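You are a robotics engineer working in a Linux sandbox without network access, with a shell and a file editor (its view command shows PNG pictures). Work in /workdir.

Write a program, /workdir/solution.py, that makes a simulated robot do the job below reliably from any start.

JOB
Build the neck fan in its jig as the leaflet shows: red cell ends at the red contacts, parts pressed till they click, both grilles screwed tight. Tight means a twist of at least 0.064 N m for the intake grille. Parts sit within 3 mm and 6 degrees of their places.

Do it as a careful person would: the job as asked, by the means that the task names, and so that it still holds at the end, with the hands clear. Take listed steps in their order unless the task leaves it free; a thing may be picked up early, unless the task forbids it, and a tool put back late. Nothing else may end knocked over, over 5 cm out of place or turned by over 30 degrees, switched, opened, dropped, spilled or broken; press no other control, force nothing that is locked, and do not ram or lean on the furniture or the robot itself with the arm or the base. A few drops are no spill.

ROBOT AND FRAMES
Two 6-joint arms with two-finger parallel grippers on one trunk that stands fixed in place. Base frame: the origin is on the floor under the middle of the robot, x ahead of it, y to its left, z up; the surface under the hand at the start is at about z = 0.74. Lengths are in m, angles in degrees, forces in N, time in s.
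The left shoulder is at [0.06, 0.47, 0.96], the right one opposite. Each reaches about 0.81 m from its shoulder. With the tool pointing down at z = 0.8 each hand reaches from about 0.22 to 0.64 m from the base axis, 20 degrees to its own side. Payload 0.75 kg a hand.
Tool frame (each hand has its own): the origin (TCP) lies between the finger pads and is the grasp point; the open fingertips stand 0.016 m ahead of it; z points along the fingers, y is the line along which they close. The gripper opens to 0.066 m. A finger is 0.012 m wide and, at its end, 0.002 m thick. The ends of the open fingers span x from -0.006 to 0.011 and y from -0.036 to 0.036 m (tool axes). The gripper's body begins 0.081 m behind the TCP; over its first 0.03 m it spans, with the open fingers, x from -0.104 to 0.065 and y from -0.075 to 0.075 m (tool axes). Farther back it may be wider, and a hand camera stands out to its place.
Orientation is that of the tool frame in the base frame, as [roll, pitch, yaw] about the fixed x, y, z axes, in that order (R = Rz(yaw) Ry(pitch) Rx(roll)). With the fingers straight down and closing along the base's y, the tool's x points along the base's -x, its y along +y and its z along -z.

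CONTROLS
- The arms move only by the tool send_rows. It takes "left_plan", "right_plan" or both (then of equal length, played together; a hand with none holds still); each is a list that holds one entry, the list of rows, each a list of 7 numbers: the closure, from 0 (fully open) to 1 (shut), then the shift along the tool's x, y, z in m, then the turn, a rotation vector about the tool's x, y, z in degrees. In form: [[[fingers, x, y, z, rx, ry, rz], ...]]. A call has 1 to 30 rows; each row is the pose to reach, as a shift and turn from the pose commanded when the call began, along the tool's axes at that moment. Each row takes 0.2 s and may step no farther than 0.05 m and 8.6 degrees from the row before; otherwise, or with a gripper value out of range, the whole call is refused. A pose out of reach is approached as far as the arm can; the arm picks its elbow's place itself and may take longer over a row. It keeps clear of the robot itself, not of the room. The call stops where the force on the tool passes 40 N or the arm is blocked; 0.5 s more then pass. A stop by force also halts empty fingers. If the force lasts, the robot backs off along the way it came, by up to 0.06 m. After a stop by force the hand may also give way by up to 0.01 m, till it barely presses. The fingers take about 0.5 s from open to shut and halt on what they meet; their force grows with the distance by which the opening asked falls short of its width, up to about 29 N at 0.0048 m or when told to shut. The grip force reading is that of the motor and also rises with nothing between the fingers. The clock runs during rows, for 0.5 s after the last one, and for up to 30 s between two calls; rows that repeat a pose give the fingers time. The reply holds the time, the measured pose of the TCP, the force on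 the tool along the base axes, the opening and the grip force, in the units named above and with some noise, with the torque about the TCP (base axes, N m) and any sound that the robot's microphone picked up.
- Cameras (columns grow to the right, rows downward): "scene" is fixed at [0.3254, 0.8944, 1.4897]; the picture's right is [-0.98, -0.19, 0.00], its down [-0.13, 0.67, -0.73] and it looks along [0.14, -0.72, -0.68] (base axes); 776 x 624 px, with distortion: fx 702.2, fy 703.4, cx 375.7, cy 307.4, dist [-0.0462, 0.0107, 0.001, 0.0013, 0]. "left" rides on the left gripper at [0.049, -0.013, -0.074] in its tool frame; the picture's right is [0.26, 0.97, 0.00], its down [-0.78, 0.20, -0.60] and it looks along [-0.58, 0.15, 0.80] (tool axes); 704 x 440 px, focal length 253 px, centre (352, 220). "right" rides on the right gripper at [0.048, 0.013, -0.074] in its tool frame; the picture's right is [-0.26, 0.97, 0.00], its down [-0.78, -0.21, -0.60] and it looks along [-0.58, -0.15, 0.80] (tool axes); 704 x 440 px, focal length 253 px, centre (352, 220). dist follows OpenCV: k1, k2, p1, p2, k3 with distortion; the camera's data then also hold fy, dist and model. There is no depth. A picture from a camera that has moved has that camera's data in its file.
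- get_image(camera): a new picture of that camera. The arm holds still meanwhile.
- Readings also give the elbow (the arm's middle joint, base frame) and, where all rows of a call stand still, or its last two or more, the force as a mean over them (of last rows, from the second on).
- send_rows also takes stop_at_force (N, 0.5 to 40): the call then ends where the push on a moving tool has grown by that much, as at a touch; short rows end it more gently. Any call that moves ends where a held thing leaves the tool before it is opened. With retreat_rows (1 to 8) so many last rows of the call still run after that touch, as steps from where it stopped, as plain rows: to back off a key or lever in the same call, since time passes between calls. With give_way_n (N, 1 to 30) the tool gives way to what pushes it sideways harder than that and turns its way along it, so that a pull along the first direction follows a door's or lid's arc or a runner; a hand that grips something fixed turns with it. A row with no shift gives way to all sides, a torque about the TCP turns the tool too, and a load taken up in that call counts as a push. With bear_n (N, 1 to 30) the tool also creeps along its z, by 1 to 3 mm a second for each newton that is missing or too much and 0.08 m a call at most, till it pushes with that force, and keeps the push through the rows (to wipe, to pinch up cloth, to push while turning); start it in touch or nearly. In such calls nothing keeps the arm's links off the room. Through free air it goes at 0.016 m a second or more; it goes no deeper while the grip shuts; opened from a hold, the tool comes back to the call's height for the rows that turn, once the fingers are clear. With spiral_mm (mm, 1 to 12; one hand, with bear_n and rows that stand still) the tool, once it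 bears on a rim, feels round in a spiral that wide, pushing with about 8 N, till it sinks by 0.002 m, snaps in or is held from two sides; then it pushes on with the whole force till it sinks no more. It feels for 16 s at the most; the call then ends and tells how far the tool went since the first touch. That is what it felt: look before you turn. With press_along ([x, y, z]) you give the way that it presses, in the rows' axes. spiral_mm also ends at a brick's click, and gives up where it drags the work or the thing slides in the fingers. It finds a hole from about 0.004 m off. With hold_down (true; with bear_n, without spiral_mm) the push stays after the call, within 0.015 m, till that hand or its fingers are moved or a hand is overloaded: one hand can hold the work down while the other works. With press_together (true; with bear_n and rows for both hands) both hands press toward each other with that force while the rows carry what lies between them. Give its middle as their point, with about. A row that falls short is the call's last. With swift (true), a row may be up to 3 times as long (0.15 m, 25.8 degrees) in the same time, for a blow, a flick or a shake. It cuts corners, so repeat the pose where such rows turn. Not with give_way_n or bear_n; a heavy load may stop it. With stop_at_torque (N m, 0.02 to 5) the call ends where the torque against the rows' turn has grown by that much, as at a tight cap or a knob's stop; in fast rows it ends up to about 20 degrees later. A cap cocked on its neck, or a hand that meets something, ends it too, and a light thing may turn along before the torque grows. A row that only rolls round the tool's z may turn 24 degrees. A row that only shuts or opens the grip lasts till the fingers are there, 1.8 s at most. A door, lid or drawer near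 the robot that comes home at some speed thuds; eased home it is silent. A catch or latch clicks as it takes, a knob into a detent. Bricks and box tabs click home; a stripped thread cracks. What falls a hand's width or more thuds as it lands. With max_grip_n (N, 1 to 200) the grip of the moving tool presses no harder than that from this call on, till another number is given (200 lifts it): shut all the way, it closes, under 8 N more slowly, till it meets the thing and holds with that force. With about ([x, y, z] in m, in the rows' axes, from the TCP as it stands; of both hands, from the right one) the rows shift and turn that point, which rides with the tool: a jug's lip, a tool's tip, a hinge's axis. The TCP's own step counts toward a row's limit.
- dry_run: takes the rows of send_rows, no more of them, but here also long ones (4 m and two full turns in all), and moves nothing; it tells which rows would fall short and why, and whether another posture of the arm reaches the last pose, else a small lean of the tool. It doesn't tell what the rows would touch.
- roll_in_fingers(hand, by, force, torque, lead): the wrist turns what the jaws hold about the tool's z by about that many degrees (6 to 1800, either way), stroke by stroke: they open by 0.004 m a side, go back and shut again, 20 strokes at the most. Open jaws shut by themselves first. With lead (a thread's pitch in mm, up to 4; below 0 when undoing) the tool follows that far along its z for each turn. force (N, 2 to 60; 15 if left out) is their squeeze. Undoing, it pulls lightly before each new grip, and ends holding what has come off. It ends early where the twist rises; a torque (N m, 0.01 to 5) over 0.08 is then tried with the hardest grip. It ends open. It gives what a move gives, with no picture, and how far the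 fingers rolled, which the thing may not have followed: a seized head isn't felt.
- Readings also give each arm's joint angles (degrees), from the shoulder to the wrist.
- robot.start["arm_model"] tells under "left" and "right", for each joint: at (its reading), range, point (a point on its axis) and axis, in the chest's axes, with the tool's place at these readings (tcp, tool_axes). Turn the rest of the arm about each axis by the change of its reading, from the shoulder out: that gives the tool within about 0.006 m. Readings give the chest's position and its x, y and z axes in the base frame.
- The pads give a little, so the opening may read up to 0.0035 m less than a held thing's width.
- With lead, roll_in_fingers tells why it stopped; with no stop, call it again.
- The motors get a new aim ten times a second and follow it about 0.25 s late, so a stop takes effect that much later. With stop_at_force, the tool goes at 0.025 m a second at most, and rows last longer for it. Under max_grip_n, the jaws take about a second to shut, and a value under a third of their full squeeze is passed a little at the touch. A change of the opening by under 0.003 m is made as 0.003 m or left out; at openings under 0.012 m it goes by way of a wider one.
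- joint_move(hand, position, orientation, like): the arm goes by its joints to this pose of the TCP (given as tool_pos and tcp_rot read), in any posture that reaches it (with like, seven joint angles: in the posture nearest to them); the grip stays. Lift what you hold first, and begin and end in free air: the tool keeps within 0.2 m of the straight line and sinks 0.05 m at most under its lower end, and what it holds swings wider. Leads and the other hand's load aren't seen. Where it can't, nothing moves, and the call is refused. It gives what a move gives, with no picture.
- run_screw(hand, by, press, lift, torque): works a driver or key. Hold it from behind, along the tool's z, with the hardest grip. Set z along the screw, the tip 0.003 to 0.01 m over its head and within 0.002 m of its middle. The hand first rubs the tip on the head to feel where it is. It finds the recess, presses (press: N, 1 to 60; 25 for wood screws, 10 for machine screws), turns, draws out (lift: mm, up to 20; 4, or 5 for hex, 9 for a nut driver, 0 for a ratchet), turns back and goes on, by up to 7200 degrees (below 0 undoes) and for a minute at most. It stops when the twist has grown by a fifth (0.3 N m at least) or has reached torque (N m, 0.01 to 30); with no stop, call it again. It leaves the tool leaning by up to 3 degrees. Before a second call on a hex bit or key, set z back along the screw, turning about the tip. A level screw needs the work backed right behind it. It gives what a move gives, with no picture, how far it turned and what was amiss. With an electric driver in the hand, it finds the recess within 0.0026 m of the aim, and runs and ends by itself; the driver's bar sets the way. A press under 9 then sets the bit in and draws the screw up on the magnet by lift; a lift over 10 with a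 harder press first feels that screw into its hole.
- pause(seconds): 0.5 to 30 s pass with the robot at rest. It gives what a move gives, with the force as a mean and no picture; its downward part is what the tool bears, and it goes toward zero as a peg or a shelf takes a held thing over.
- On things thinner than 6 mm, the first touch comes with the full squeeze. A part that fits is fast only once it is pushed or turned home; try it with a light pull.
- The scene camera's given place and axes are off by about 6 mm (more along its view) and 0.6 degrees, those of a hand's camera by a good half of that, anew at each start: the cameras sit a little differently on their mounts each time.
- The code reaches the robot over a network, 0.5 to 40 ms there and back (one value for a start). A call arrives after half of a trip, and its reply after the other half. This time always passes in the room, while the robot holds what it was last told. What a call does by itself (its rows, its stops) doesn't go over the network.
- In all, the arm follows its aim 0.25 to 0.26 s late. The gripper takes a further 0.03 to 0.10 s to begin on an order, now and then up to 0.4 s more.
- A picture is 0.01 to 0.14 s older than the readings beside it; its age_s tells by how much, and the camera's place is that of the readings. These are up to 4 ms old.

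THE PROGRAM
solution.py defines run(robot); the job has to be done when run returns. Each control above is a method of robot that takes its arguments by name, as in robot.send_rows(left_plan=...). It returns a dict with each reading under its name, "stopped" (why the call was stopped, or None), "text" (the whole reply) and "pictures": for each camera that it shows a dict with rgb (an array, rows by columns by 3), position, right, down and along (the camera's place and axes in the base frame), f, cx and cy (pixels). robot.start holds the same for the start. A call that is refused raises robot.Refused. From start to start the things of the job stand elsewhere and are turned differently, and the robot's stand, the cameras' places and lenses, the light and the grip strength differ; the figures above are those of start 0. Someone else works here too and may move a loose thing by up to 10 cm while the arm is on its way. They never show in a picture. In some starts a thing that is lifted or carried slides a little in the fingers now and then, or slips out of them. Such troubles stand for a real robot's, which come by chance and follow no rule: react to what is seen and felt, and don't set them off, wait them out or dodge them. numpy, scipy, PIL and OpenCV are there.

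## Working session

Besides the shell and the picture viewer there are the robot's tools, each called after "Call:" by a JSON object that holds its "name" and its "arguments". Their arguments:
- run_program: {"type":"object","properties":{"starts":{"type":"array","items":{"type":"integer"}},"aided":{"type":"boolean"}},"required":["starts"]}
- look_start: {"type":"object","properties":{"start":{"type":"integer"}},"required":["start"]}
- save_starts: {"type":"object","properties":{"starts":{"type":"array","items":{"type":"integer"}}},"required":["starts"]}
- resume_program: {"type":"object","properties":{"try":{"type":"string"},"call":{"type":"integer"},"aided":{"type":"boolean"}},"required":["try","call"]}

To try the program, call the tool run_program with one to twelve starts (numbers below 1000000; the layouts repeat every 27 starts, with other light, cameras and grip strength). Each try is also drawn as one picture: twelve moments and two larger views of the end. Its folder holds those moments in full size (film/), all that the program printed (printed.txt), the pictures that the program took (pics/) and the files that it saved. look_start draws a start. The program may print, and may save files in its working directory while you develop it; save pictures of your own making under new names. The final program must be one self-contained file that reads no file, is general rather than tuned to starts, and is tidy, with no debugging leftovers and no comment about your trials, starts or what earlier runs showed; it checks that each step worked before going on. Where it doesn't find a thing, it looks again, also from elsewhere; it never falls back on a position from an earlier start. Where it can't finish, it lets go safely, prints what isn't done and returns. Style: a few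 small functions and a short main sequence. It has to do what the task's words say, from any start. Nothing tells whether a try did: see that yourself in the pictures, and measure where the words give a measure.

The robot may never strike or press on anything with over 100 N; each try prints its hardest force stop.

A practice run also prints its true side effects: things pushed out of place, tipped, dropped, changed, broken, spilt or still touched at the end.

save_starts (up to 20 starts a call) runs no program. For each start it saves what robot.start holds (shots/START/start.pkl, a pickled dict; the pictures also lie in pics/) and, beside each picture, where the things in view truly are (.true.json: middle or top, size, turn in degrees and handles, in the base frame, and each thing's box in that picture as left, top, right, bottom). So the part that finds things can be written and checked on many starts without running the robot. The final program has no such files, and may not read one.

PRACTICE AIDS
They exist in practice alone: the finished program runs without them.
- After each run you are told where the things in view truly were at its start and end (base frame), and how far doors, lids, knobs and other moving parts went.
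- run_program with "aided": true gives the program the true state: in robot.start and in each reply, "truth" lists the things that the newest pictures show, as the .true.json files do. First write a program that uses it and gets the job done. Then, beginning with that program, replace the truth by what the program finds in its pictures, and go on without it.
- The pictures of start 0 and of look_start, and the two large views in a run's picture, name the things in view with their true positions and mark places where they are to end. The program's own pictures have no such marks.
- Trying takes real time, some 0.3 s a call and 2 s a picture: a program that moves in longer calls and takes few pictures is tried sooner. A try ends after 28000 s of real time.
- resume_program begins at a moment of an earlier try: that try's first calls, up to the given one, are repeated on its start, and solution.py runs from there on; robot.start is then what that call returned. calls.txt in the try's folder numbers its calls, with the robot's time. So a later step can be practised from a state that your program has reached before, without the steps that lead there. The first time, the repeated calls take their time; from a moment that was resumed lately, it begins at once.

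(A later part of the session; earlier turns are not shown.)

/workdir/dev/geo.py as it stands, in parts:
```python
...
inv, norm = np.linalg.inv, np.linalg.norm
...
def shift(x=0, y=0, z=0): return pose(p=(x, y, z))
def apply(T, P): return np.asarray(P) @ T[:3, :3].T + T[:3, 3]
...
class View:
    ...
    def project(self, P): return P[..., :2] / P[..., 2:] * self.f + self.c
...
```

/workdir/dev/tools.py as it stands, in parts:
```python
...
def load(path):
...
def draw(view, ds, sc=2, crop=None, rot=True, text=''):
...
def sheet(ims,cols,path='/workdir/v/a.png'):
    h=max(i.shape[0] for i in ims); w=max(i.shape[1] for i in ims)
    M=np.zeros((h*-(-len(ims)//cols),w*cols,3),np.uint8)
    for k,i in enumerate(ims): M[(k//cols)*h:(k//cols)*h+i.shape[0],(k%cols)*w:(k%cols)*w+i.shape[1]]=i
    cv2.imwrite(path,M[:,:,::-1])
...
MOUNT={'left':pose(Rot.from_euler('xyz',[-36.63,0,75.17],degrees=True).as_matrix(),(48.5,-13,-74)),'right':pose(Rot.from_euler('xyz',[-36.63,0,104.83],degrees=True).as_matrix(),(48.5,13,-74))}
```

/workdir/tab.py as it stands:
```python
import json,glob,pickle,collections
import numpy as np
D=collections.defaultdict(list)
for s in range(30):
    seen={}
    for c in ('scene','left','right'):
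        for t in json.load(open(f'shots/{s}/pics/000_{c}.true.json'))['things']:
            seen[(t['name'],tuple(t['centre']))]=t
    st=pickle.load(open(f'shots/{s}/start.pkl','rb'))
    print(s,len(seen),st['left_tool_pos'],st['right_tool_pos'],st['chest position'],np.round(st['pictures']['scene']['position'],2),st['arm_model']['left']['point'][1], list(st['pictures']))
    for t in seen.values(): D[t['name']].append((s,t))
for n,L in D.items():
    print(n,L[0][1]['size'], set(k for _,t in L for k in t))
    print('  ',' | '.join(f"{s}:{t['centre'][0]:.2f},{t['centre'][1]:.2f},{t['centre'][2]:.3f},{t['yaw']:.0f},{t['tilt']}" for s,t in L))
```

```bash
cd /workdir; cat dev/m1.py dev/m3.py; python -c "
import pickle
P,Ts=pickle.load(open('dev/shell4.pkl','rb'));print({k:round(float(v),2) for k,v in P.items()})"; cat solution.py | tail -70; cat shots/0/pics/000_scene.true.json | head -c 2500
```

```text
from tools import *
import time
BLUE,FOAM,PLATE,RED,BRASS=(175,200,225),(75,70,66),(205,190,180),(220,50,45),(170,140,40)
def pod_ring(P,d,z):
    a=np.degrees(np.arccos((P['R']-P['r'])/P['L']))
    return ring(np.r_[arc(P['R']-d,a,360-a,19,end=True),arc(P['r']-d,-a,a,13,x=P['L'],end=True)],z)
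def shell(P):
    floor=pod_ring(P,P['d2'],P['zf'])
    pod=loft([pod_ring(P,0,P['foam']-1),pod_ring(P,0,P['z1']),pod_ring(P,P['d1'],P['z1']),pod_ring(P,P['d1'],P['z2']),pod_ring(P,P['d2'],P['z2']),floor,floor*[0,0,1]+[50,0,0]],BLUE)
    pod+=box(P['rx'],0,P['rt'],P['rw'],P['zf'],P['rz'],RED)
    pod+=lathe([(P['br'],P['zf']),(P['br'],P['bz']),(0,P['bz'])],BRASS,n=12)
    sec=[(P['ro'],P['foam']-1),(P['ro'],P['zb']),(P['ri'],P['zb']),(P['ri'],P['foam']-1)]
    band=loft([[(P['bx']+r*np.cos(a),r*np.sin(a),z) for r,z in sec[::-1]] for a in np.radians(np.linspace(-73,73,25))],BLUE)
    return pod.at(shift(y=P['Y']))+pod.at(shift(y=-P['Y']))+band
def jig(P):
    return box(P['px'],P['py'],P['pdx'],P['pdy'],0,P['pz'],PLATE)+box(P['px'],P['py'],P['fdx'],P['fdy'],P['pz'],P['foam'],FOAM)
P0=dict(R=31,r=20,L=120,Y=66,d1=2.5,d2=4,zf=11,z1=20,z2=23,foam=16,rx=104,rt=2,rw=13,rz=25,br=3.5,bz=20,ro=78,ri=54,zb=24,bx=120,px=83.5,py=0,pdx=275,pdy=240,pz=8,fdx=250,fdy=216)
if __name__=='__main__':
    E=load('/workdir/runs/005_start8/log.pkl')
    W=shift(403-83.5,120,740)
    ims=[]
    for e in E[:6]:
        ims.append(ortho(e,inv(e['cam'])@W,20,-80,250,-150,150,0.6))
    sheet(ims,3)
from m1 import *
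STEEL=(150,165,180); SHINE=(235,225,215)
def sweep(sec,x,a0,a1,col,n=25):
    rings=np.array([[(x+r*np.cos(a),r*np.sin(a),z) for r,z in sec] for a in np.radians(np.linspace(a0,a1,n))])
    return loft(rings,col)
def shell(P):
    floor=pod_ring(P,P['d2'],P['zf'])
    pod=loft([pod_ring(P,P['d0'],P['foam']-0.5),pod_ring(P,P['d0'],P['z1']),pod_ring(P,P['d1'],P['z1']),pod_ring(P,P['d1b'],P['z2']),pod_ring(P,P['d2'],P['z2']),floor,floor*[0,0,1]+[50,0,0]],BLUE)
    pod+=box(P['rx'],0,P['rt'],P['rw'],P['zf'],P['rz'],RED)
    pod+=box(P['sx'],0,P['st'],P['rw'],P['zf'],P['rz'],STEEL)
    pod+=lathe([(P['br'],P['zf']),(P['br'],P['bz']),(0,P['bz'])],BRASS,n=16)
    pod+=lathe([(P['shr'],P['bz']),(P['shr'],P['shz']),(P['shr2'],P['shz2']),(0,P['shz2'])],[(150,175,200),SHINE,SHINE],n=16)
    for s in (1,-1):
        for k in ('c1','c2'): pod+=box(P[k],s*P['cy'],P['cdx'],P['cdy'],P['zf'],P['cz'],BLUE)
        pod+=lathe([(P['qr'],P['zf']),(P['qr'],P['qz']),(P['qr2'],P['qz']),(P['qr2'],P['qz2']),(0,P['qz2'])],BLUE,P['qx'],s*P['qy'],n=16)
    sec=[(P['ro'],P['foam']-1),(P['ri'],P['foam']-1),(P['ri'],P['zb']),(P['ro'],P['zb'])]
    band=sweep(sec,P['bx'],-71,71,BLUE)
    for s in (1,-1): band+=lathe([(P['gr'],P['zb']),(P['gr'],P['gz']),(0,P['gz'])],BLUE,P['gx'],s*P['gy'],n=16)
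    return pod.at(shift(y=P['Y']))+pod.at(shift(y=-P['Y']))+band
build=lambda P:shell(P)+jig(P)
if __name__=='__main__':
    E=load('/workdir/runs/005_start8/log.pkl')
    mask=finger_mask(E[:32]); E=E[:20]
    P,Ts=pickle.load(open('shell1.pkl','rb'))
    keep=[i for i in range(20) if i!=7]
    views=[E[i]['view'] for i in keep]; Ts=[Ts[i] for i in keep]; masks=[mask]*19
    P.update(d0=0,d1b=2.5,sx=33,st=2,shr=2,shz=38,shr2=1,shz2=43,c1=44,c2=91,cy=10,cdx=4,cdy=3,cz=21,qr=3,qz=18,qr2=1.3,qz2=23,qx=120,qy=8.5,gr=2.5,gz=32,gx=120+66*np.cos(0.7),gy=66*np.sin(0.7),zf=12)
    fr=[k for k in P if k not in('Y','d0','L')]; P['L']=120
    P,Ts,ds=bundle(views,Ts,build,P,fr,iters=4,reach=6,masks=masks,count=3000,psig=1)
    P,Ts,ds=bundle(views,Ts,build,P,fr,iters=4,reach=3,masks=masks,count=3000,psig=1)
    print(np.array([d['w'].mean() for d in ds]))
    pickle.dump((P,Ts),open('shell2.pkl','wb'))
    sheet([draw(views[i],[ds[i]],3.6,c) for i,c in ((8,(370,95,170,170)),(8,(130,70,170,170)),(5,(90,70,170,170)),(7,(130,70,170,170)),(6,(370,130,170,170)),(6,(530,165,170,170)))],3)
{'R': 30.92, 'r': 20.92, 'L': 120.02, 'Y': 66.0, 'd1': 2.43, 'd2': 4.23, 'zf': 14.11, 'z1': 19.7, 'z2': 22.74, 'foam': 18.79, 'rx': 102.01, 'rt': 2.18, 'rw': 11.93, 'rz': 26.89, 'br': 3.43, 'bz': 23.89, 'ro': 78.16, 'ri': 53.93, 'zb': 25.33, 'bx': 119.59, 'px': 83.04, 'py': 0.01, 'pdx': 263.78, 'pdy': 249.14, 'pz': 10.85, 'fdx': 245.78, 'fdy': 211.39, 'd0': 0.0, 'd1b': 1.22, 'sx': 33.75, 'st': 2.23, 'shr': 1.91, 'shz': 38.88, 'shr2': 1.25, 'shz2': 44.16, 'c1': 43.94, 'c2': 91.87, 'cy': 10.88, 'cdx': 4.02, 'cdy': 2.57, 'cz': 23.19, 'qr': 2.96, 'qz': 19.0, 'qr2': 1.31, 'qz2': 23.39, 'qx': 118.8, 'qy': 8.8, 'gr': 3.03, 'gz': 30.97, 'gx': 170.23, 'gy': 42.5, 'z0': -0.0}
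        Ts = [pose(Rot.from_rotvec(rv * k / n).as_matrix() @ s.C[:3, :3], s.C[:3, 3] + d * k / n) for k in range(1, n + 1)]
        for X in Ts:
            q = ik(s.side, X)
            if q is None or q[2] < 18: print('unreachable', X[:3, 3]); return None
        return s.rows(Ts + [T] * hold, g, **kw)
    def pause(s, t):
        r = s.robot.pause(seconds=t); s.note(r)
        LOG.append(dict(kind='pause', side=s.side, C=s.C.copy(), T=s.T.copy(), qr=s.qr, f=s.f, t=r['t'], text=r['text']))
    def look(s, tag=''):
        r = s.robot.get_image(camera=s.side); p = r['pictures'][s.side]
        LOG.append(dict(kind='pic', side=s.side, C=s.C.copy(), T=s.T.copy(), qr=s.qr, w=s.w, pic=p, tag=tag, truth=r.get('truth')))
        return p
    def rep(s, tag=''):
        print(tag, 't %.1f' % s.r['t'], 'err mm', np.round((s.T - s.C)[:3, 3] * 1000, 1), 'qerr', np.round(s.q - ik(s.side, s.C), 2), 'f', s.f, 'w', s.w)
def save(): pickle.dump(LOG, open('log.pkl', 'wb'))
def cam_pose(p): return pose(np.c_[p['right'], p['down'], p['along']], p['position'])
def view(arm, target, yaw, tilt, dist, px=(352, 120)):
    X = inv(pose(Rot.from_euler('xyz', arm.robot.start[arm.side + '_tcp_rot'], degrees=True).as_matrix(), arm.robot.start[arm.side + '_tool_pos'])) @ cam_pose(arm.robot.start['pictures'][arm.side])
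    R = Rz(yaw) @ Ry(-tilt) @ DOWN
    ray = np.array([(px[0] - 352) / 253, (px[1] - 220) / 253, 1]); ray /= np.linalg.norm(ray)
    return pose(R, np.array(target) - R @ (X[:3, 3] + X[:3, :3] @ ray * dist))
def goj(arm, T, **kw):
    q0, q1 = ik(arm.side, arm.C), ik(arm.side, T)
    if q1 is None or q1[2] < 18 or abs(q1[5]) > 172 or q1[4] > 124: print('unreachable', T[:3, 3]); return None
    n = 1
    while True:
        Ts = [fk(arm.side, q0 + (q1 - q0) * k / n) for k in range(n + 1)]
        if all(np.linalg.norm(a[:3, 3] - b[:3, 3]) < 0.04 and Rot.from_matrix(a[:3, :3].T @ b[:3, :3]).magnitude() < 0.14 for a, b in zip(Ts, Ts[1:])): break
        n += 1
    Ts = Ts[1:] + [Ts[-1]] * 2
    while Ts:
        r = arm.rows(Ts[:20], **kw); Ts = Ts[20:]
    return r
def run(robot):
    L = Arm(robot, 'left'); R = Arm(robot, 'right')
    def shot(A, tgt, yaw, tilt, dist, tag, zmin, px=(352, 120)):
        T = view(A, tgt, yaw, tilt, dist, px)
        if T[2, 3] < zmin: T[2, 3] = zmin
        if goj(A, T):
            A.look(tag)
            if 'out of reach' in A.r['text']: print('OOR', tag); save(); raise SystemExit
    cx, cy = 0.453, 0.07
    goj(R, pose(DOWN, [0.3, -0.35, 1.0]))
    for yaw, tilt in ((0, 0), (-70, 10), (60, 10), (-30, 30)):
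        shot(L, [cx, cy, 0.76], yaw, tilt, 0.22, 'shell', 0.83)
    goj(L, pose(Ry(-50) @ DOWN, [0.56, 0.12, 0.88]))
    for g in (0, 0.25, 0.5, 0.75, 0.9, 1, 0):
        L.rows([L.C] * 3, g); L.look('finger'); print(g, L.w, L.r['left_finger_force'])
    goj(L, pose(DOWN, [0.3, 0.35, 1.0]))
    for yaw, tilt in ((20, 10), (70, 15), (-30, 25), (30, 35)):
        shot(R, [cx-0.02, cy - 0.05, 0.76], yaw, tilt, 0.2, 'shell', 0.83)
    goj(R, pose(Ry(-50) @ DOWN, [0.56, -0.02, 0.88]))
    for g in (0, 0.25, 0.5, 0.75, 0.9, 1, 0):
        R.rows([R.C] * 3, g); R.look('finger'); print(g, R.w, R.r['right_finger_force'])
    goj(R, pose(DOWN, [0.38, -0.14, 0.9]))
    for yaw in (-90, -30, 30, 90, 150, 200):
        shot(R, [0.38, -0.14, 0.75], yaw, 10, 0.115, 'switch', 0.795, (352, 140))
        shot(R, [0.43, -0.16, 0.75], yaw, 10, 0.115, 'charge', 0.795, (352, 140))
    for yaw in (0, 90):
        for name, p in (('motor', [0.36, -0.20]), ('grille', [0.45, -0.26]), ):
            shot(R, [*p, 0.75], yaw, 30, 0.125, name, 0.79, (352, 170))
    goj(R, pose(DOWN, [0.38, -0.2, 0.87]))
    shot(R, [0.277,-0.185, 0.75], 100, 30, 0.125, 'impeller', 0.79, (352, 170))
    shot(R, [0.277,-0.185, 0.75], 170, 30, 0.125, 'impeller', 0.79, (352, 170))
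    goj(R, pose(DOWN, [0.38, -0.2, 0.95]))
    goj(L, pose(DOWN, [0.38, 0.08, 0.93]))
    shot(R, [0.38, 0.08, 0.96], 90, 45, 0.20, 'other', 0.8, (352, 170))
    for yaw in (45, 90, -45, -90):
        goj(L, pose(Rz(yaw) @ DOWN, [0.38, 0.08, 0.93])); R.look('other'); LOG[-1]['other'] = L.T.copy()
    save()
{"time_s": 0.0, "things": [{"name": "blower motor", "centre": [0.441, -0.098, 0.745], "size": [0.022, 0.022, 0.01], "yaw": -173.0, "tilt": 0, "foot_top_z": [0.74, 0.75], "box": [412, 222, 425, 234]}, {"name": "white impeller", "centre": [0.315, 0.046, 0.749], "size": [0.044, 0.044, 0.019], "yaw": -104.0, "tilt": 0, "foot_top_z": [0.74, 0.758], "box": [470, 274, 500, 301]}, {"name": "purple cell", "centre": [0.327, 0.411, 0.754], "size": [0.018, 0.065, 0.018], "yaw": -107.0, "tilt": 8, "foot_top_z": [0.744, 0.765], "box": [425, 465, 481, 501]}, {"name": "charge board", "centre": [0.444, -0.025, 0.748], "size": [0.023, 0.019, 0.016], "yaw": -7.0, "tilt": 0, "foot_top_z": [0.74, 0.756], "box": [402, 246, 418, 260]}, {"name": "socket cover", "centre": [0.564, 0.391, 0.749], "size": [0.062, 0.171, 0.019], "yaw": -77.0, "tilt": 0, "foot_top_z": [0.74, 0.759], "box": [199, 418, 337, 466]}, {"name": "intake grille", "centre": [0.558, -0.009, 0.745], "size": [0.048, 0.048, 0.01], "yaw": -96.0, "tilt": 0, "foot_top_z": [0.74, 0.75], "box": [327, 241, 356, 263]}, {"name": "blower motor", "centre": [0.385, -0.108, 0.745], "size": [0.022, 0.022, 0.01], "yaw": -4.0, "tilt": 0, "foot_top_z": [0.74, 0.75], "box": [445, 221, 457, 233]}, {"name": "white impeller", "centre": [0.281, -0.102, 0.749], "size": [0.044, 0.044, 0.019], "yaw": -135.0, "tilt": 0, "foot_top_z": [0.74, 0.758], "box": [497, 222, 525, 246]}, {"name": "purple cell", "centre": [0.314, 0.369, 0.754], "size": [0.018, 0.065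, 0.018], "yaw": -107.0, "tilt": 8, "foot_top_z": [0.744, 0.765], "box": [440, 439, 494, 473]}, {"name": "switch board", "centre": [0.361, 0.133, 0.749], "size": [0.023, 0.019, 0.026], "yaw": 45.0, "tilt": 90, "foot_top_z": [0.74, 0.759], "box": [444, 317, 462, 335]}, {"name": "button cover", "centre": [0.583, 0.501, 0.749], "size": [0.062, 0.171, 0.019], "yaw": 90.0, "tilt": 0, "foot_top_z": [0.74, 0.759], "box": [153, 482, 298, 547]}, {"name": "intake grille", "centre": [0.575, -0.114, 0.745], "size": [0.048, 0.048, 0.01], "yaw": -137.0, "tilt": 0, "foot_top_z": [0.74, 0.75], "box": [332, 205, 359, 225]}, {"name": "orange button", "centre": [0.351, -0.057, 0.745], "size": [0.014, 0.014, 0.01], "yaw": 125.0, "tilt": 0, "foot_top_z": [0.74, 0.75], "box": [463, 243, 472, 253]}, {"name": "neck pad", "centre": [0.665, -0.091, 0.747], "size": [0.148, 0.059, 0.014], "yaw": 89.0, "tilt": 0, "foot_top_z": [0.74, 0.754], "box": [267, 188, 311, 242]}, {"name": "neck fan shell", "centre": [0.503, 0.1
```

View /workdir/start0/pics/000_scene.png

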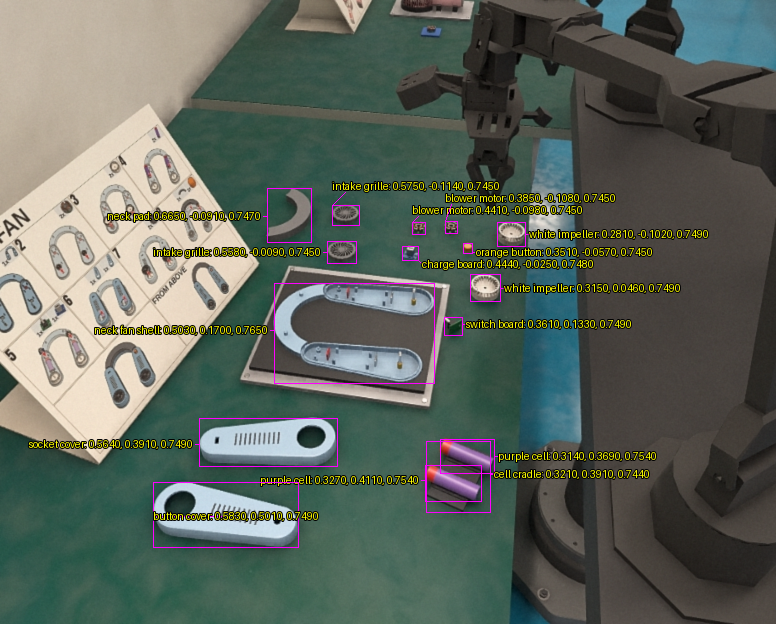

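View /workdir/start0/pics/000_left.png

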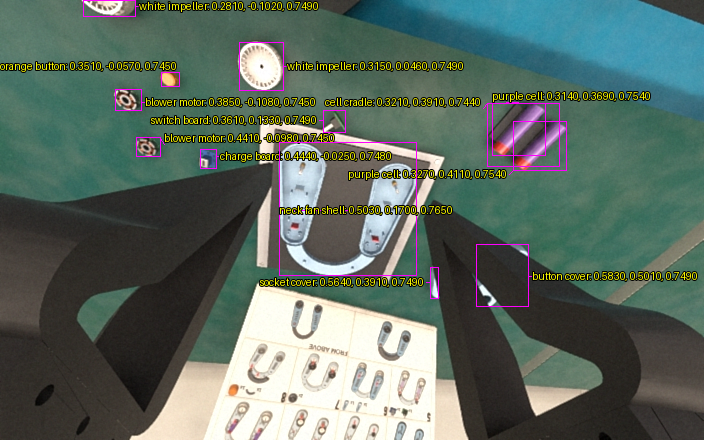

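```bash
cd /workdir; python tab.py | tail -26 | cut -c1-1500; python - <<'E'
import sys; sys.path.insert(0,'dev')
from tools import *
E=load('/workdir/runs/007_start17/log.pkl')
ims=[draw(E[i]['view'],[],1.0,None,rot=False,text=str(i)+' %.1f'%(E[i]['w']*1000)) for i in (4,6,8,9,14,18)]
sheet(ims,2)
E
```

```text
blower motor [0.022, 0.022, 0.01] {'name', 'foot_top_z', 'yaw', 'size', 'centre', 'tilt', 'box'}
   0:0.44,-0.10,0.745,-173,0 | 0:0.39,-0.11,0.745,-4,0 | 1:0.32,0.09,0.745,175,0 | 1:0.36,-0.13,0.745,153,0 | 2:0.50,-0.11,0.745,146,0 | 2:0.30,-0.21,0.745,-140,0 | 3:0.43,-0.26,0.745,158,0 | 3:0.35,-0.23,0.745,-94,0 | 4:0.30,-0.36,0.745,75,0 | 4:0.32,-0.02,0.745,-90,0 | 5:0.54,-0.15,0.745,-128,0 | 5:0.34,0.08,0.745,8,0 | 6:0.65,-0.11,0.745,89,0 | 6:0.29,0.07,0.745,-135,0 | 7:0.36,-0.12,0.745,-72,0 | 7:0.26,0.06,0.745,33,0 | 8:0.23,-0.14,0.745,140,0 | 8:0.57,-0.15,0.745,134,0 | 9:0.37,0.01,0.745,-179,0 | 9:0.35,-0.20,0.745,-49,0 | 10:0.47,-0.10,0.745,-64,0 | 10:0.45,-0.32,0.745,-148,0 | 11:0.45,-0.35,0.745,171,0 | 11:0.47,-0.29,0.745,114,0 | 12:0.28,-0.09,0.745,-180,0 | 12:0.41,-0.26,0.745,130,0 | 13:0.25,0.24,0.745,23,0 | 13:0.29,-0.12,0.745,-101,0 | 14:0.34,0.06,0.745,5,0 | 14:0.38,-0.01,0.745,-89,0 | 15:0.31,0.03,0.745,-122,0 | 15:0.60,-0.15,0.745,-83,0 | 16:0.24,-0.02,0.745,167,0 | 16:0.45,-0.34,0.745,-1,0 | 17:0.29,0.01,0.745,-166,0 | 17:0.36,-0.20,0.745,118,0 | 18:0.57,-0.14,0.745,160,0 | 18:0.42,-0.13,0.745,-157,0 | 19:0.31,-0.13,0.745,165,0 | 19:0.35,-0.33,0.745,22,0 | 20:0.32,-0.11,0.745,169,0 | 20:0.46,-0.39,0.745,49,0 | 21:0.48,-0.23,0.745,-79,0 | 21:0.35,0.02,0.745,123,0 | 22:0.43,0.11,0.745,93,0 | 22:0.46,-0.05,0.745,-80,0 | 23:0.32,0.14,0.745,70,0 | 23:0.29,0.24,0.745,-159,0 | 24:0.33,-0.09,0.745,-54,0 | 24:0.40,-0.26,0.745,0,0 | 25:0.33,-0.07,0.745,172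,0 | 25:0.32,-0.14,0.745,151,0 | 26:0.33,0.08,0.745,-85,0 | 26:0.38,-0.10,0.745,-7,0 | 27:0.44,-0.10,0.745,-173
white impeller [0.044, 0.044, 0.019] {'name', 'foot_top_z', 'yaw', 'size', 'centre', 'tilt', 'box'}
   0:0.32,0.05,0.749,-104,0 | 0:0.28,-0.10,0.749,-135,0 | 1:0.42,-0.36,0.749,-112,0 | 1:0.34,-0.32,0.749,1,0 | 2:0.32,-0.13,0.749,173,0 | 2:0.41,-0.20,0.749,155,0 | 3:0.39,-0.17,0.749,-76,0 | 3:0.46,-0.33,0.749,17,0 | 4:0.35,-0.21,0.749,-95,0 | 4:0.45,-0.21,0.749,-148,0 | 5:0.31,0.13,0.749,-90,0 | 5:0.33,-0.02,0.749,166,0 | 6:0.32,0.13,0.749,-60,0 | 6:0.39,-0.23,0.749,-112,0 | 7:0.49,-0.20,0.749,-146,0 | 7:0.34,-0.17,0.749,0,0 | 8:0.33,-0.13,0.749,38,0 | 8:0.22,0.12,0.749,-92,0 | 9:0.48,-0.32,0.749,85,0 | 9:0.45,-0.13,0.749,27,0 | 10:0.36,-0.24,0.749,-8,0 | 10:0.33,-0.01,0.749,-96,0 | 11:0.53,-0.12,0.749,-9,0 | 11:0.43,-0.09,0.749,12,0 | 12:0.34,-0.18,0.749,-87,0 | 12:0.37,-0.36,0.749,105,0 | 13:0.32,-0.23,0.749,-20,0 | 13:0.49,-0.29,0.749,101,0 | 14:0.53,-0.29,0.749,101,0 | 14:0.41,-0.31,0.749,-156,0 | 15:0.32,0.14,0.749,158,0 | 15:0.45,-0.35,0.749,-132,0 | 16:0.33,-0.12,0.749,43,0 | 16:0.34,-0.19,0.749,-65,0 | 17:0.24,-0.31,0.749,83,0 | 17:0.28,-0.18,0.749,121,0 | 18:0.26,-0.17,0.749,35,0 | 18:0.26,-0.10,0.749,70,0 | 19:0.30,-0.39,0.749,-151,0 | 19:0.52,-0.33,0.749,106,0 | 20:0.40,-0.19,0.749,-50,0 | 20:0.40,-0.32,0.749,96,0 | 21:0.36,-0.24,0.749,179,0 | 21:0.41,-0.14,0.749,-115,0 | 22:0.52,-0.15,0.749,-147,0 | 22:0.60,-0.03,0.749,86,0 | 23:0.36,-0.06,0.749,9,0 | 23:0.41,-0.15,0.749,-36,0 | 24:0.54,-0.30,0.749,-48,0 | 24:0.33,-0.02,0.749,176,0 | 25:0.28,-0.30,0.749,-92,0 | 25:0.41,-0.43,0.749,73,0 | 26:0.45,-0.11,0.749,104,0 | 26:0.37,-0.28,0.749,-121,0 | 27:0.32,0.05,0.749
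purple cell [0.018, 0.065, 0.018] {'name', 'foot_top_z', 'yaw', 'size', 'centre', 'tilt', 'box'}
   0:0.33,0.41,0.754,-107,8 | 0:0.31,0.37,0.754,-107,8 | 1:0.33,0.20,0.754,-108,8 | 1:0.32,0.16,0.754,-108,8 | 2:0.31,0.34,0.754,-92,8 | 2:0.31,0.30,0.754,-92,8 | 3:0.37,0.24,0.754,-89,8 | 3:0.38,0.20,0.754,-89,8 | 4:0.32,0.22,0.754,-69,8 | 4:0.33,0.18,0.754,-69,8 | 5:0.38,0.45,0.754,-102,8 | 5:0.37,0.41,0.754,-102,8 | 6:0.31,0.34,0.754,-68,8 | 6:0.32,0.30,0.754,-68,8 | 7:0.26,0.34,0.754,-80,8 | 7:0.27,0.29,0.754,-80,8 | 8:0.22,0.35,0.754,-87,8 | 8:0.22,0.31,0.754,-87,8 | 9:0.43,0.36,0.754,-120,8 | 9:0.41,0.33,0.754,-120,8 | 10:0.41,0.30,0.754,-78,8 | 10:0.42,0.26,0.754,-78,8 | 11:0.42,0.24,0.754,-107,8 | 11:0.41,0.19,0.754,-107,8 | 12:0.34,0.24,0.754,-88,8 | 12:0.35,0.19,0.754,-88,8 | 13:0.26,0.34,0.754,-83,8 | 13:0.26,0.30,0.754,-83,8 | 14:0.36,0.27,0.754,-87,8 | 14:0.36,0.23,0.754,-87,8 | 15:0.39,0.28,0.754,-66,8 | 15:0.41,0.24,0.754,-66,8 | 16:0.27,0.32,0.754,-88,8 | 16:0.27,0.28,0.754,-88,8 | 17:0.26,0.29,0.754,-76,8 | 17:0.27,0.24,0.754,-76,8 | 18:0.26,0.26,0.754,-90,8 | 18:0.26,0.22,0.754,-90,8 | 19:0.30,0.31,0.754,-99,8 | 19:0.30,0.26,0.754,-99,8 | 20:0.33,0.20,0.754,-117,8 | 20:0.31,0.16,0.754,-117,8 | 21:0.39,0.30,0.754,-89,8 | 21:0.39,0.25,0.754,-89,8 | 22:0.43,0.34,0.754,-62,8 | 22:0.45,0.30,0.754,-62,8 | 23:0.36,0.41,0.754,-83,8 | 23:0.36,0.37,0.754,-83,8 | 24:0.36,0.33,0.754,-60,8 | 24:0.39,0.29,0.754,-60,8 | 25:0.31,0.14,0.754,-63,8 | 25:0.33,0.10,0.754,-63,8 | 26:0.30,0.30,0.754,-82,8 | 26:0.31,0.26,0.754,-82,8 | 27:0.33,0.41,0.754,-107,8 | 27:0.31,0.37,0.754,
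charge board [0.023, 0.019, 0.016] {'name', 'foot_top_z', 'yaw', 'size', 'centre', 'tilt', 'box'}
   0:0.44,-0.03,0.748,-7,0 | 1:0.33,-0.01,0.748,19,0 | 2:0.36,0.25,0.748,-135,0 | 3:0.33,-0.10,0.748,-72,0 | 4:0.58,-0.16,0.748,-122,0 | 5:0.37,0.34,0.748,-30,0 | 6:0.32,-0.12,0.748,-92,0 | 7:0.27,0.17,0.748,-86,0 | 9:0.42,0.27,0.748,-115,0 | 10:0.33,0.11,0.748,-100,0 | 11:0.41,-0.15,0.748,67,0 | 12:0.30,0.12,0.748,150,0 | 13:0.35,0.33,0.748,22,0 | 14:0.51,0.35,0.748,-53,0 | 15:0.30,-0.23,0.748,157,0 | 16:0.24,-0.19,0.748,-155,0 | 17:0.43,-0.16,0.748,7,0 | 18:0.32,0.39,0.748,-48,0 | 19:0.40,0.21,0.748,-63,0 | 20:0.33,-0.03,0.748,23,0 | 21:0.34,0.08,0.748,-130,0 | 22:0.38,-0.02,0.748,8,0 | 23:0.29,0.30,0.748,28,0 | 24:0.32,0.21,0.748,-65,0 | 25:0.30,0.02,0.748,159,0 | 26:0.33,0.12,0.748,66,0 | 27:0.44,-0.03,0.748,-7,0 | 28:0.33,-0.01,0.748,19,0 | 29:0.36,0.25,0.748,-135,0
socket cover [0.062, 0.171, 0.019] {'name', 'foot_top_z', 'yaw', 'size', 'centre', 'tilt', 'box'}
   0:0.56,0.39,0.749,-77,0 | 1:0.58,0.24,0.749,-87,0 | 2:0.51,0.26,0.749,-90,0 | 3:0.57,0.21,0.749,-93,0 | 4:0.55,0.24,0.749,-123,0 | 5:0.54,0.35,0.749,-90,0 | 6:0.50,0.31,0.749,-82,0 | 7:0.51,0.40,0.749,-67,0 | 8:0.48,0.30,0.749,-96,0 | 9:0.60,0.26,0.749,-94,0 | 10:0.57,0.27,0.749,-93,0 | 11:0.64,0.26,0.749,-95,0 | 12:0.53,0.25,0.749,-98,0 | 13:0.55,0.31,0.749,-91,0 | 14:0.61,0.27,0.749,-75,0 | 15:0.56,0.23,0.749,-76,0 | 16:0.49,0.27,0.749,-107,0 | 17:0.53,0.26,0.749,-98,0 | 18:0.50,0.25,0.749,-75,0 | 19:0.55,0.44,0.749,-52,0 | 20:0.59,0.29,0.749,11,0 | 21:0.55,0.27,0.749,-85,0 | 22:0.62,0.31,0.749,-90,0 | 23:0.55,0.39,0.749,-68,0 | 24:0.54,0.32,0.749,-89,0 | 25:0.58,0.16,0.749,-167,0 | 26:0.33,0.45,0.749,-179,0 | 27:0.56,0.39,0.749,-77,0 | 28:0.58,0.24,0.749,-87,0 | 29:0.51,0.26,0.749,-90,0
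intake grille [0.048, 0.048, 0.01] {'name', 'foot_top_z', 'yaw', 'size', 'centre', 'tilt', 'box'}
   0:0.56,-0.01,0.745,-96,0 | 0:0.57,-0.11,0.745,-137,0 | 1:0.48,-0.17,0.745,127,0 | 1:0.46,-0.28,0.745,-88,0 | 2:0.49,-0.17,0.745,-92,0 | 2:0.34,-0.32,0.745,-15,0 | 3:0.52,-0.20,0.745,-75,0 | 3:0.56,-0.34,0.745,-82,0 | 4:0.47,-0.13,0.745,163,0 | 4:0.47,-0.32,0.745,-124,0 | 5:0.57,-0.01,0.745,-119,0 | 5:0.40,-0.03,0.745,-73,0 | 6:0.54,-0.07,0.745,5,0 | 6:0.48,-0.15,0.745,-97,0 | 7:0.47,-0.01,0.745,-34,0 | 7:0.28,-0.06,0.745,-114,0 | 8:0.39,-0.06,0.745,-79,0 | 8:0.45,-0.24,0.745,81,0 | 9:0.55,-0.13,0.745,172,0 | 9:0.46,-0.22,0.745,-70,0 | 10:0.55,-0.12,0.745,-92,0 | 10:0.53,-0.21,0.745,159,0 | 11:0.63,-0.13,0.745,-177,0 | 11:0.65,-0.24,0.745,-1,0 | 12:0.53,-0.21,0.745,179,0 | 12:0.58,-0.37,0.745,-81,0 | 13:0.43,-0.07,0.745,-84,0 | 13:0.36,-0.11,0.745,-178,0 | 14:0.64,-0.12,0.745,-62,0 | 14:0.49,-0.14,0.745,100,0 | 15:0.50,-0.16,0.745,-146,0 | 15:0.48,-0.25,0.745,-30,0 | 16:0.48,-0.12,0.745,-93,0 | 16:0.46,-0.25,0.745,-83,0 | 17:0.53,-0.13,0.745,-44,0 | 17:0.45,-0.26,0.745,82,0 | 18:0.34,-0.12,0.745,44,0 | 18:0.37,-0.27,0.745,120,0 | 19:0.53,-0.17,0.745,-79,0 | 19:0.59,-0.27,0.745,173,0 | 20:0.48,-0.15,0.745,-179,0 | 20:0.51,-0.25,0.745,-152,0 | 21:0.52,-0.14,0.745,-57,0 | 21:0.57,-0.24,0.745,-150,0 | 22:0.60,-0.10,0.745,172,0 | 22:0.60,-0.30,0.745,-173,0 | 23:0.46,-0.02,0.745,37,0 | 23:0.57,-0.04,0.745,3,0 | 24:0.54,-0.09,0.745,91,0 | 24:0.51,-0.20,0.745,-99,0 | 25:0.43,-0.25,0.745,117,0 | 25:0.42,-0.35,0.745,-140,0 | 26:0.46,-0.20,0.745,89,0 | 26:0.48,-0.27,0.745,100,0 | 27:0
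switch board [0.023, 0.019, 0.026] {'name', 'foot_top_z', 'yaw', 'size', 'centre', 'tilt', 'box'}
   0:0.36,0.13,0.749,45,90 | 1:0.43,0.16,0.746,83,108 | 2:0.25,-0.28,0.746,-100,108 | 3:0.37,0.07,0.746,128,108 | 4:0.27,-0.10,0.746,-160,108 | 5:0.35,0.54,0.746,169,108 | 6:0.34,-0.01,0.746,-148,108 | 7:0.25,0.22,0.746,84,108 | 8:0.26,0.44,0.746,35,108 | 9:0.37,-0.10,0.746,-90,108 | 10:0.35,-0.09,0.746,33,108 | 11:0.56,-0.19,0.746,-79,108 | 12:0.45,-0.17,0.746,43,108 | 13:0.26,0.06,0.746,155,108 | 14:0.38,0.17,0.746,115,108 | 15:0.31,0.29,0.746,47,108 | 16:0.26,-0.23,0.746,-15,108 | 17:0.38,-0.14,0.746,106,108 | 18:0.31,0.01,0.746,139,108 | 19:0.24,0.20,0.746,140,108 | 20:0.51,0.26,0.746,65,108 | 21:0.32,0.16,0.746,-75,108 | 22:0.43,-0.11,0.746,12,108 | 23:0.55,0.02,0.746,-70,108 | 24:0.29,0.34,0.746,43,108 | 25:0.41,0.18,0.746,-88,108 | 26:0.36,0.00,0.746,124,108 | 27:0.36,0.13,0.749,45,90 | 28:0.43,0.16,0.746,83,108 | 29:0.25,-0.28,0.746,-100,108
button cover [0.062, 0.171, 0.019] {'name', 'foot_top_z', 'yaw', 'size', 'centre', 'tilt', 'box'}
   0:0.58,0.50,0.749,90,0 | 1:0.48,0.40,0.749,-33,0 | 2:0.45,0.42,0.749,-118,0 | 3:0.59,0.34,0.749,-107,0 | 4:0.61,0.38,0.749,92,0 | 5:0.53,0.58,0.749,21,0 | 6:0.52,0.48,0.749,12,0 | 7:0.40,0.58,0.749,-101,0 | 8:0.49,0.39,0.749,-88,0 | 9:0.64,0.37,0.749,93,0 | 10:0.56,0.46,0.749,147,0 | 11:0.56,0.42,0.749,-49,0 | 12:0.47,0.34,0.749,-90,0 | 13:0.41,0.48,0.749,-108,0 | 14:0.70,0.43,0.749,-43,0 | 15:0.46,0.43,0.749,-141,0 | 16:0.46,0.44,0.749,59,0 | 17:0.47,0.41,0.749,144,0 | 18:0.56,0.43,0.749,-125,0 | 19:0.46,0.31,0.749,-90,0 | 20:0.42,0.39,0.749,20,0 | 21:0.56,0.45,0.749,-24,0 | 22:0.69,0.45,0.749,-152,0 | 23:0.57,0.57,0.749,119,0 | 24:0.50,0.51,0.749,152,0 | 25:0.52,0.32,0.749,95,0 | 26:0.56,0.39,0.749,-20,0 | 27:0.58,0.50,0.749,90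,0 | 28:0.48,0.40,0.749,-33,0 | 29:0.45,0.42,0.749,-118,0
orange button [0.014, 0.014, 0.01] {'name', 'foot_top_z', 'yaw', 'size', 'centre', 'tilt', 'box'}
   0:0.35,-0.06,0.745,125,0 | 1:0.27,-0.14,0.745,65,0 | 2:0.28,-0.02,0.745,13,0 | 3:0.36,0.12,0.745,-9,0 | 4:0.30,0.11,0.745,-117,0 | 5:0.26,-0.03,0.745,91,0 | 6:0.31,-0.15,0.745,-94,0 | 7:0.36,-0.04,0.745,-56,0 | 8:0.23,-0.20,0.745,-178,0 | 9:0.59,-0.19,0.745,-53,0 | 10:0.39,-0.19,0.745,-106,0 | 11:0.46,-0.23,0.745,-42,0 | 12:0.30,-0.26,0.745,27,0 | 13:0.48,-0.21,0.745,138,0 | 14:0.39,-0.09,0.745,25,0 | 15:0.30,-0.11,0.745,-143,0 | 16:0.27,0.06,0.745,102,0 | 17:0.64,-0.12,0.745,-14,0 | 18:0.48,-0.08,0.745,-138,0 | 19:0.26,0.09,0.745,-105,0 | 20:0.66,-0.11,0.745,88,0 | 21:0.37,-0.03,0.745,-106,0 | 22:0.40,0.07,0.745,152,0 | 23:0.30,-0.04,0.745,78,0 | 24:0.48,-0.11,0.745,-99,0 | 25:0.44,0.11,0.745,-45,0 | 26:0.34,-0.20,0.745,-3,0 | 27:0.35,-0.06,0.745,125,0 | 28:0.27,-0.14,0.745,65,0 | 29:0.28,-0.02,0.745,13,0
neck pad [0.148, 0.059, 0.014] {'name', 'foot_top_z', 'yaw', 'size', 'centre', 'tilt', 'box'}
   0:0.67,-0.09,0.747,89,0 | 1:0.58,-0.29,0.747,-81,0 | 2:0.58,-0.24,0.747,-102,0 | 3:0.66,-0.26,0.747,-100,0 | 4:0.67,-0.26,0.747,112,0 | 5:0.65,-0.14,0.747,-81,0 | 6:0.64,-0.20,0.747,19,0 | 7:0.49,-0.11,0.747,1,0 | 8:0.48,-0.12,0.747,-90,0 | 9:0.66,-0.21,0.747,83,0 | 10:0.65,-0.22,0.747,-112,0 | 11:0.75,-0.24,0.747,93,0 | 12:0.63,-0.21,0.747,78,0 | 13:0.58,-0.15,0.747,72,0 | 14:0.64,-0.25,0.747,59,0 | 15:0.61,-0.25,0.747,174,0 | 16:0.56,-0.21,0.747,-91,0 | 17:0.68,-0.19,0.747,170,0 | 18:0.52,-0.30,0.747,-64,0 | 19:0.46,-0.25,0.747,-2,0 | 20:0.64,-0.32,0.747,-112,0 | 21:0.65,-0.18,0.747,91,0 | 22:0.69,-0.12,0.747,-85,0 | 23:0.68,-0.11,0.747,75,0 | 24:0.65,-0.16,0.747,116,0 | 25:0.59,-0.36,0.747,-101,0 | 26:0.61,-0.16,0.747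,-104,0 | 27:0.67,-0.09,0.747,89,0 | 28:0.58,-0.29,0.747,-81,0 | 29:0.58,-0.24,0.747,-102,0
neck fan shell [0.194, 0.229, 0.034] {'name', 'foot_top_z', 'yaw', 'size', 'centre', 'tilt', 'box'}
   0:0.50,0.17,0.765,-90,0 | 1:0.50,0.02,0.765,-90,0 | 2:0.45,0.07,0.765,-90,0 | 3:0.55,0.02,0.765,-90,0 | 4:0.50,0.02,0.765,-90,0 | 5:0.50,0.17,0.765,-90,0 | 6:0.50,0.12,0.765,-90,0 | 7:0.45,0.17,0.765,-90,0 | 8:0.40,0.12,0.765,-90,0 | 9:0.55,0.07,0.765,-90,0 | 10:0.55,0.07,0.765,-90,0 | 11:0.60,0.07,0.765,-90,0 | 12:0.50,0.02,0.765,-90,0 | 13:0.45,0.12,0.765,-90,0 | 14:0.55,0.07,0.765,-90,0 | 15:0.50,0.02,0.765,-90,0 | 16:0.45,0.07,0.765,-90,0 | 17:0.45,0.07,0.765,-90,0 | 18:0.45,0.07,0.765,-90,0 | 19:0.45,0.02,0.765,-90,0 | 20:0.50,0.02,0.765,-90,0 | 21:0.55,0.07,0.765,-90,0 | 22:0.60,0.12,0.765,-90,0 | 23:0.50,0.17,0.765,-90,0 | 24:0.50,0.12,0.765,-90,0 | 25:0.50,-0.08,0.765,-90,0 | 26:0.50,0.07,0.765,-90,0 | 27:0.50,0.17,0.765,-90,0 | 28:0.50,0.02,0.765,-90,0 | 29:0.45,0.07,0.765,-90,0
cell cradle [0.088, 0.048, 0.008] {'name', 'foot_top_z', 'yaw', 'size', 'centre', 'tilt', 'box'}
   0:0.32,0.39,0.744,-107,0 | 1:0.32,0.18,0.744,-108,0 | 2:0.31,0.32,0.744,-92,0 | 3:0.38,0.22,0.744,-89,0 | 4:0.33,0.20,0.744,-69,0 | 5:0.38,0.43,0.744,-102,0 | 6:0.31,0.32,0.744,-68,0 | 7:0.26,0.32,0.744,-80,0 | 8:0.22,0.33,0.744,-87,0 | 9:0.42,0.34,0.744,-120,0 | 10:0.42,0.28,0.744,-78,0 | 11:0.41,0.22,0.744,-107,0 | 12:0.35,0.22,0.744,-88,0 | 13:0.26,0.32,0.744,-83,0 | 14:0.36,0.25,0.744,-87,0 | 15:0.40,0.26,0.744,-66,0 | 16:0.27,0.30,0.744,-88,0 | 17:0.27,0.27,0.744,-76,0 | 18:0.26,0.24,0.744,-90,0 | 19:0.30,0.29,0.744,-99,0 | 20:0.32,0.18,0.744,-117,0 | 21:0.39,0.28,0.744,-89,0 | 22:0.44,0.32,0.744,-62,0 | 23:0.36,0.39,0.744,-83,0 | 24:0.37,0.31,0.744,-60,0 | 25:0.32,0.12,0.744,-63,0 | 26:0.31,0.28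,0.744,-82,0 | 27:0.32,0.39,0.744,-107,0 | 28:0.32,0.18,0.744,-108,0 | 29:0.31,0.32,0.744,-92,0
leaflet [0.42, 0.193, 0.265] {'name', 'foot_top_z', 'yaw', 'size', 'centre', 'tilt', 'box'}
   8:0.71,0.11,0.873,-83,0
```

View /workdir/v/a.png

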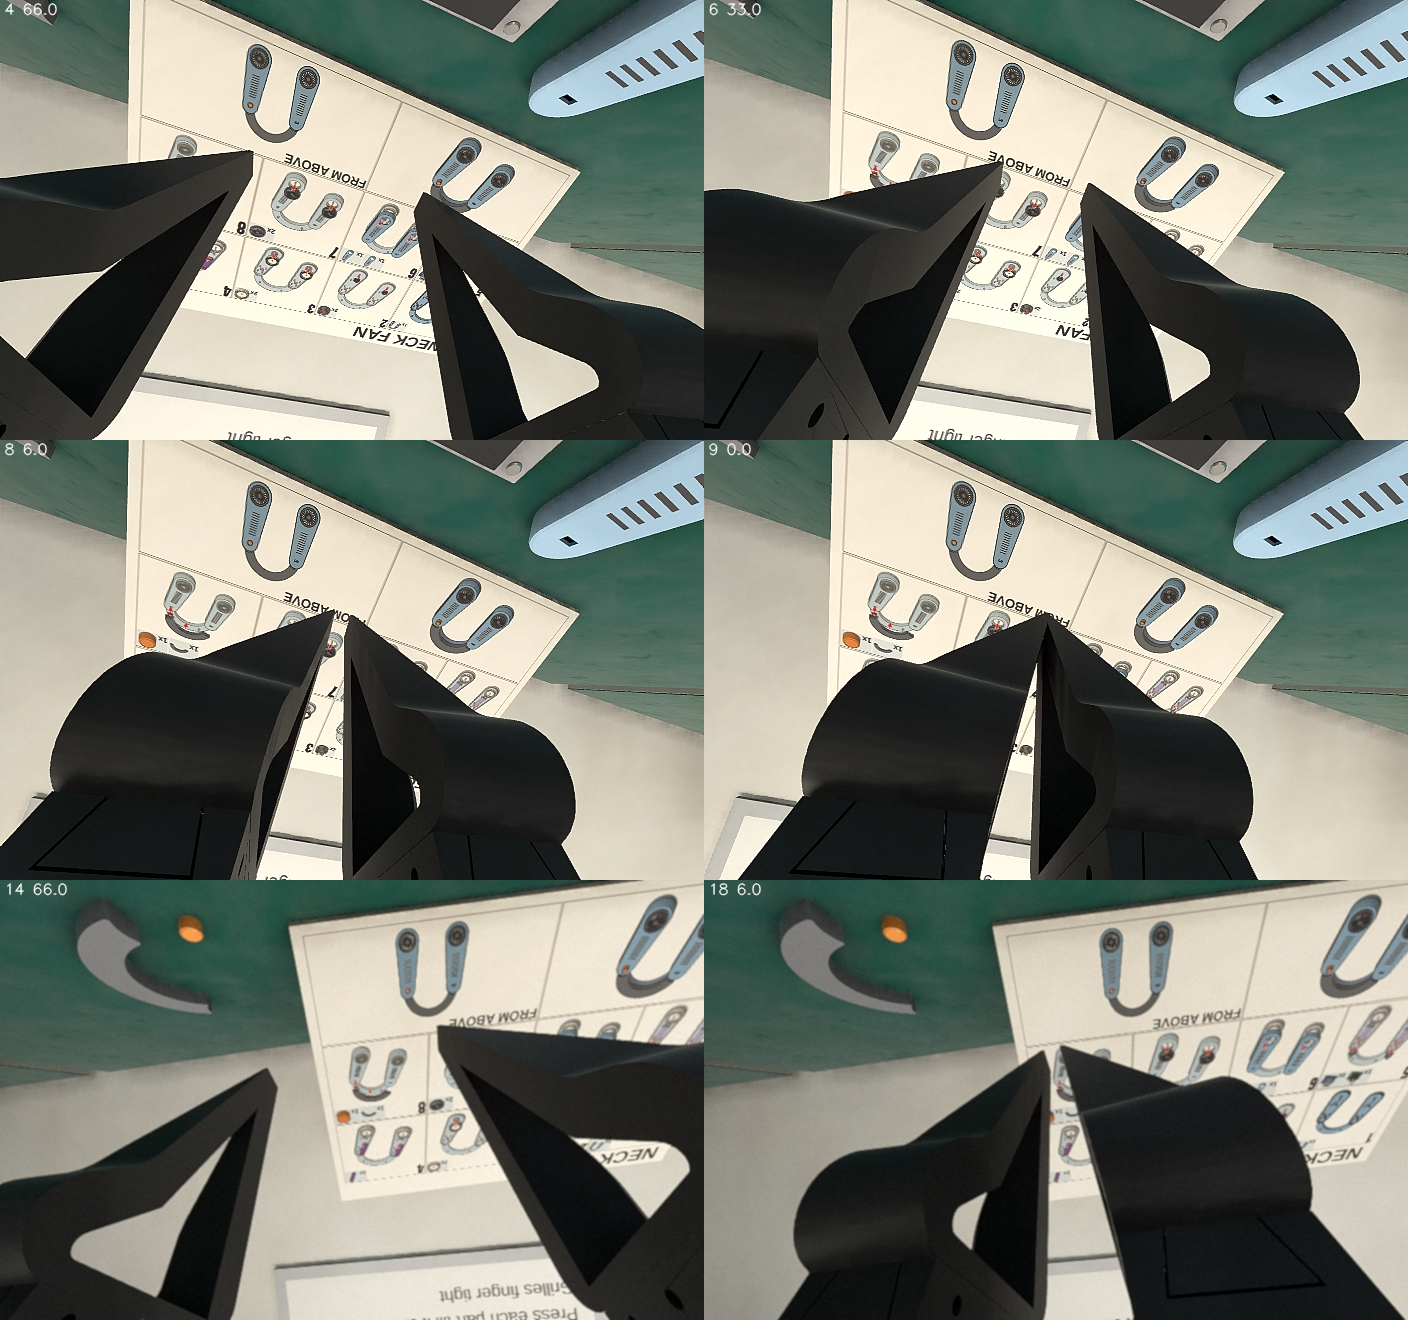

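```bash
cd /workdir/dev; cat > f2.py <<'E'
from tools import *
E=load('/workdir/runs/007_start17/log.pkl')
# back-project on the inner face's plane
def plane(e,off,y,res=0.2):
    T=inv(MOUNT[e['side']])@shift(*off)
    Z,X=np.meshgrid(np.arange(20,-60,-res),np.arange(-35,35,res),indexing='ij')
    uv=e['view'].project(apply(T,np.stack([X,X*0+y,Z],-1)))
    im=cv2.remap(e['view'].rgb,uv.astype(np.float32),None,cv2.INTER_CUBIC)
    im=(255*(im.clip(0,255)/255)**0.5).astype(np.uint8)
    for z in range(20,-60,-10): cv2.line(im,(0,int((20-z)/res)),(350,int((20-z)/res)),(255,0,0) if z==0 else (0,120,255),1)
    for x in range(-30,40,10): cv2.line(im,(int((x+35)/res),0),(int((x+35)/res),400),(255,0,0) if x==0 else (0,120,255),1)
    return im
ims=[plane(E[4],(-1.5,-5.3,0),33),plane(E[4],(-1.5,-5.3,0),-33),plane(E[14],(1.5,1,0),33),plane(E[14],(1.5,1,0),-33)]
ims+=[plane(E[6],(-1.5,-5.3,0),16.5),plane(E[5],(-1.5,-5.3,0),25),plane(E[15],(1.5,1,0),-25),plane(E[16],(1.5,1,0),-16.5)]
sheet(ims,4)
E
python f2.py
```

```text
(no output)
```

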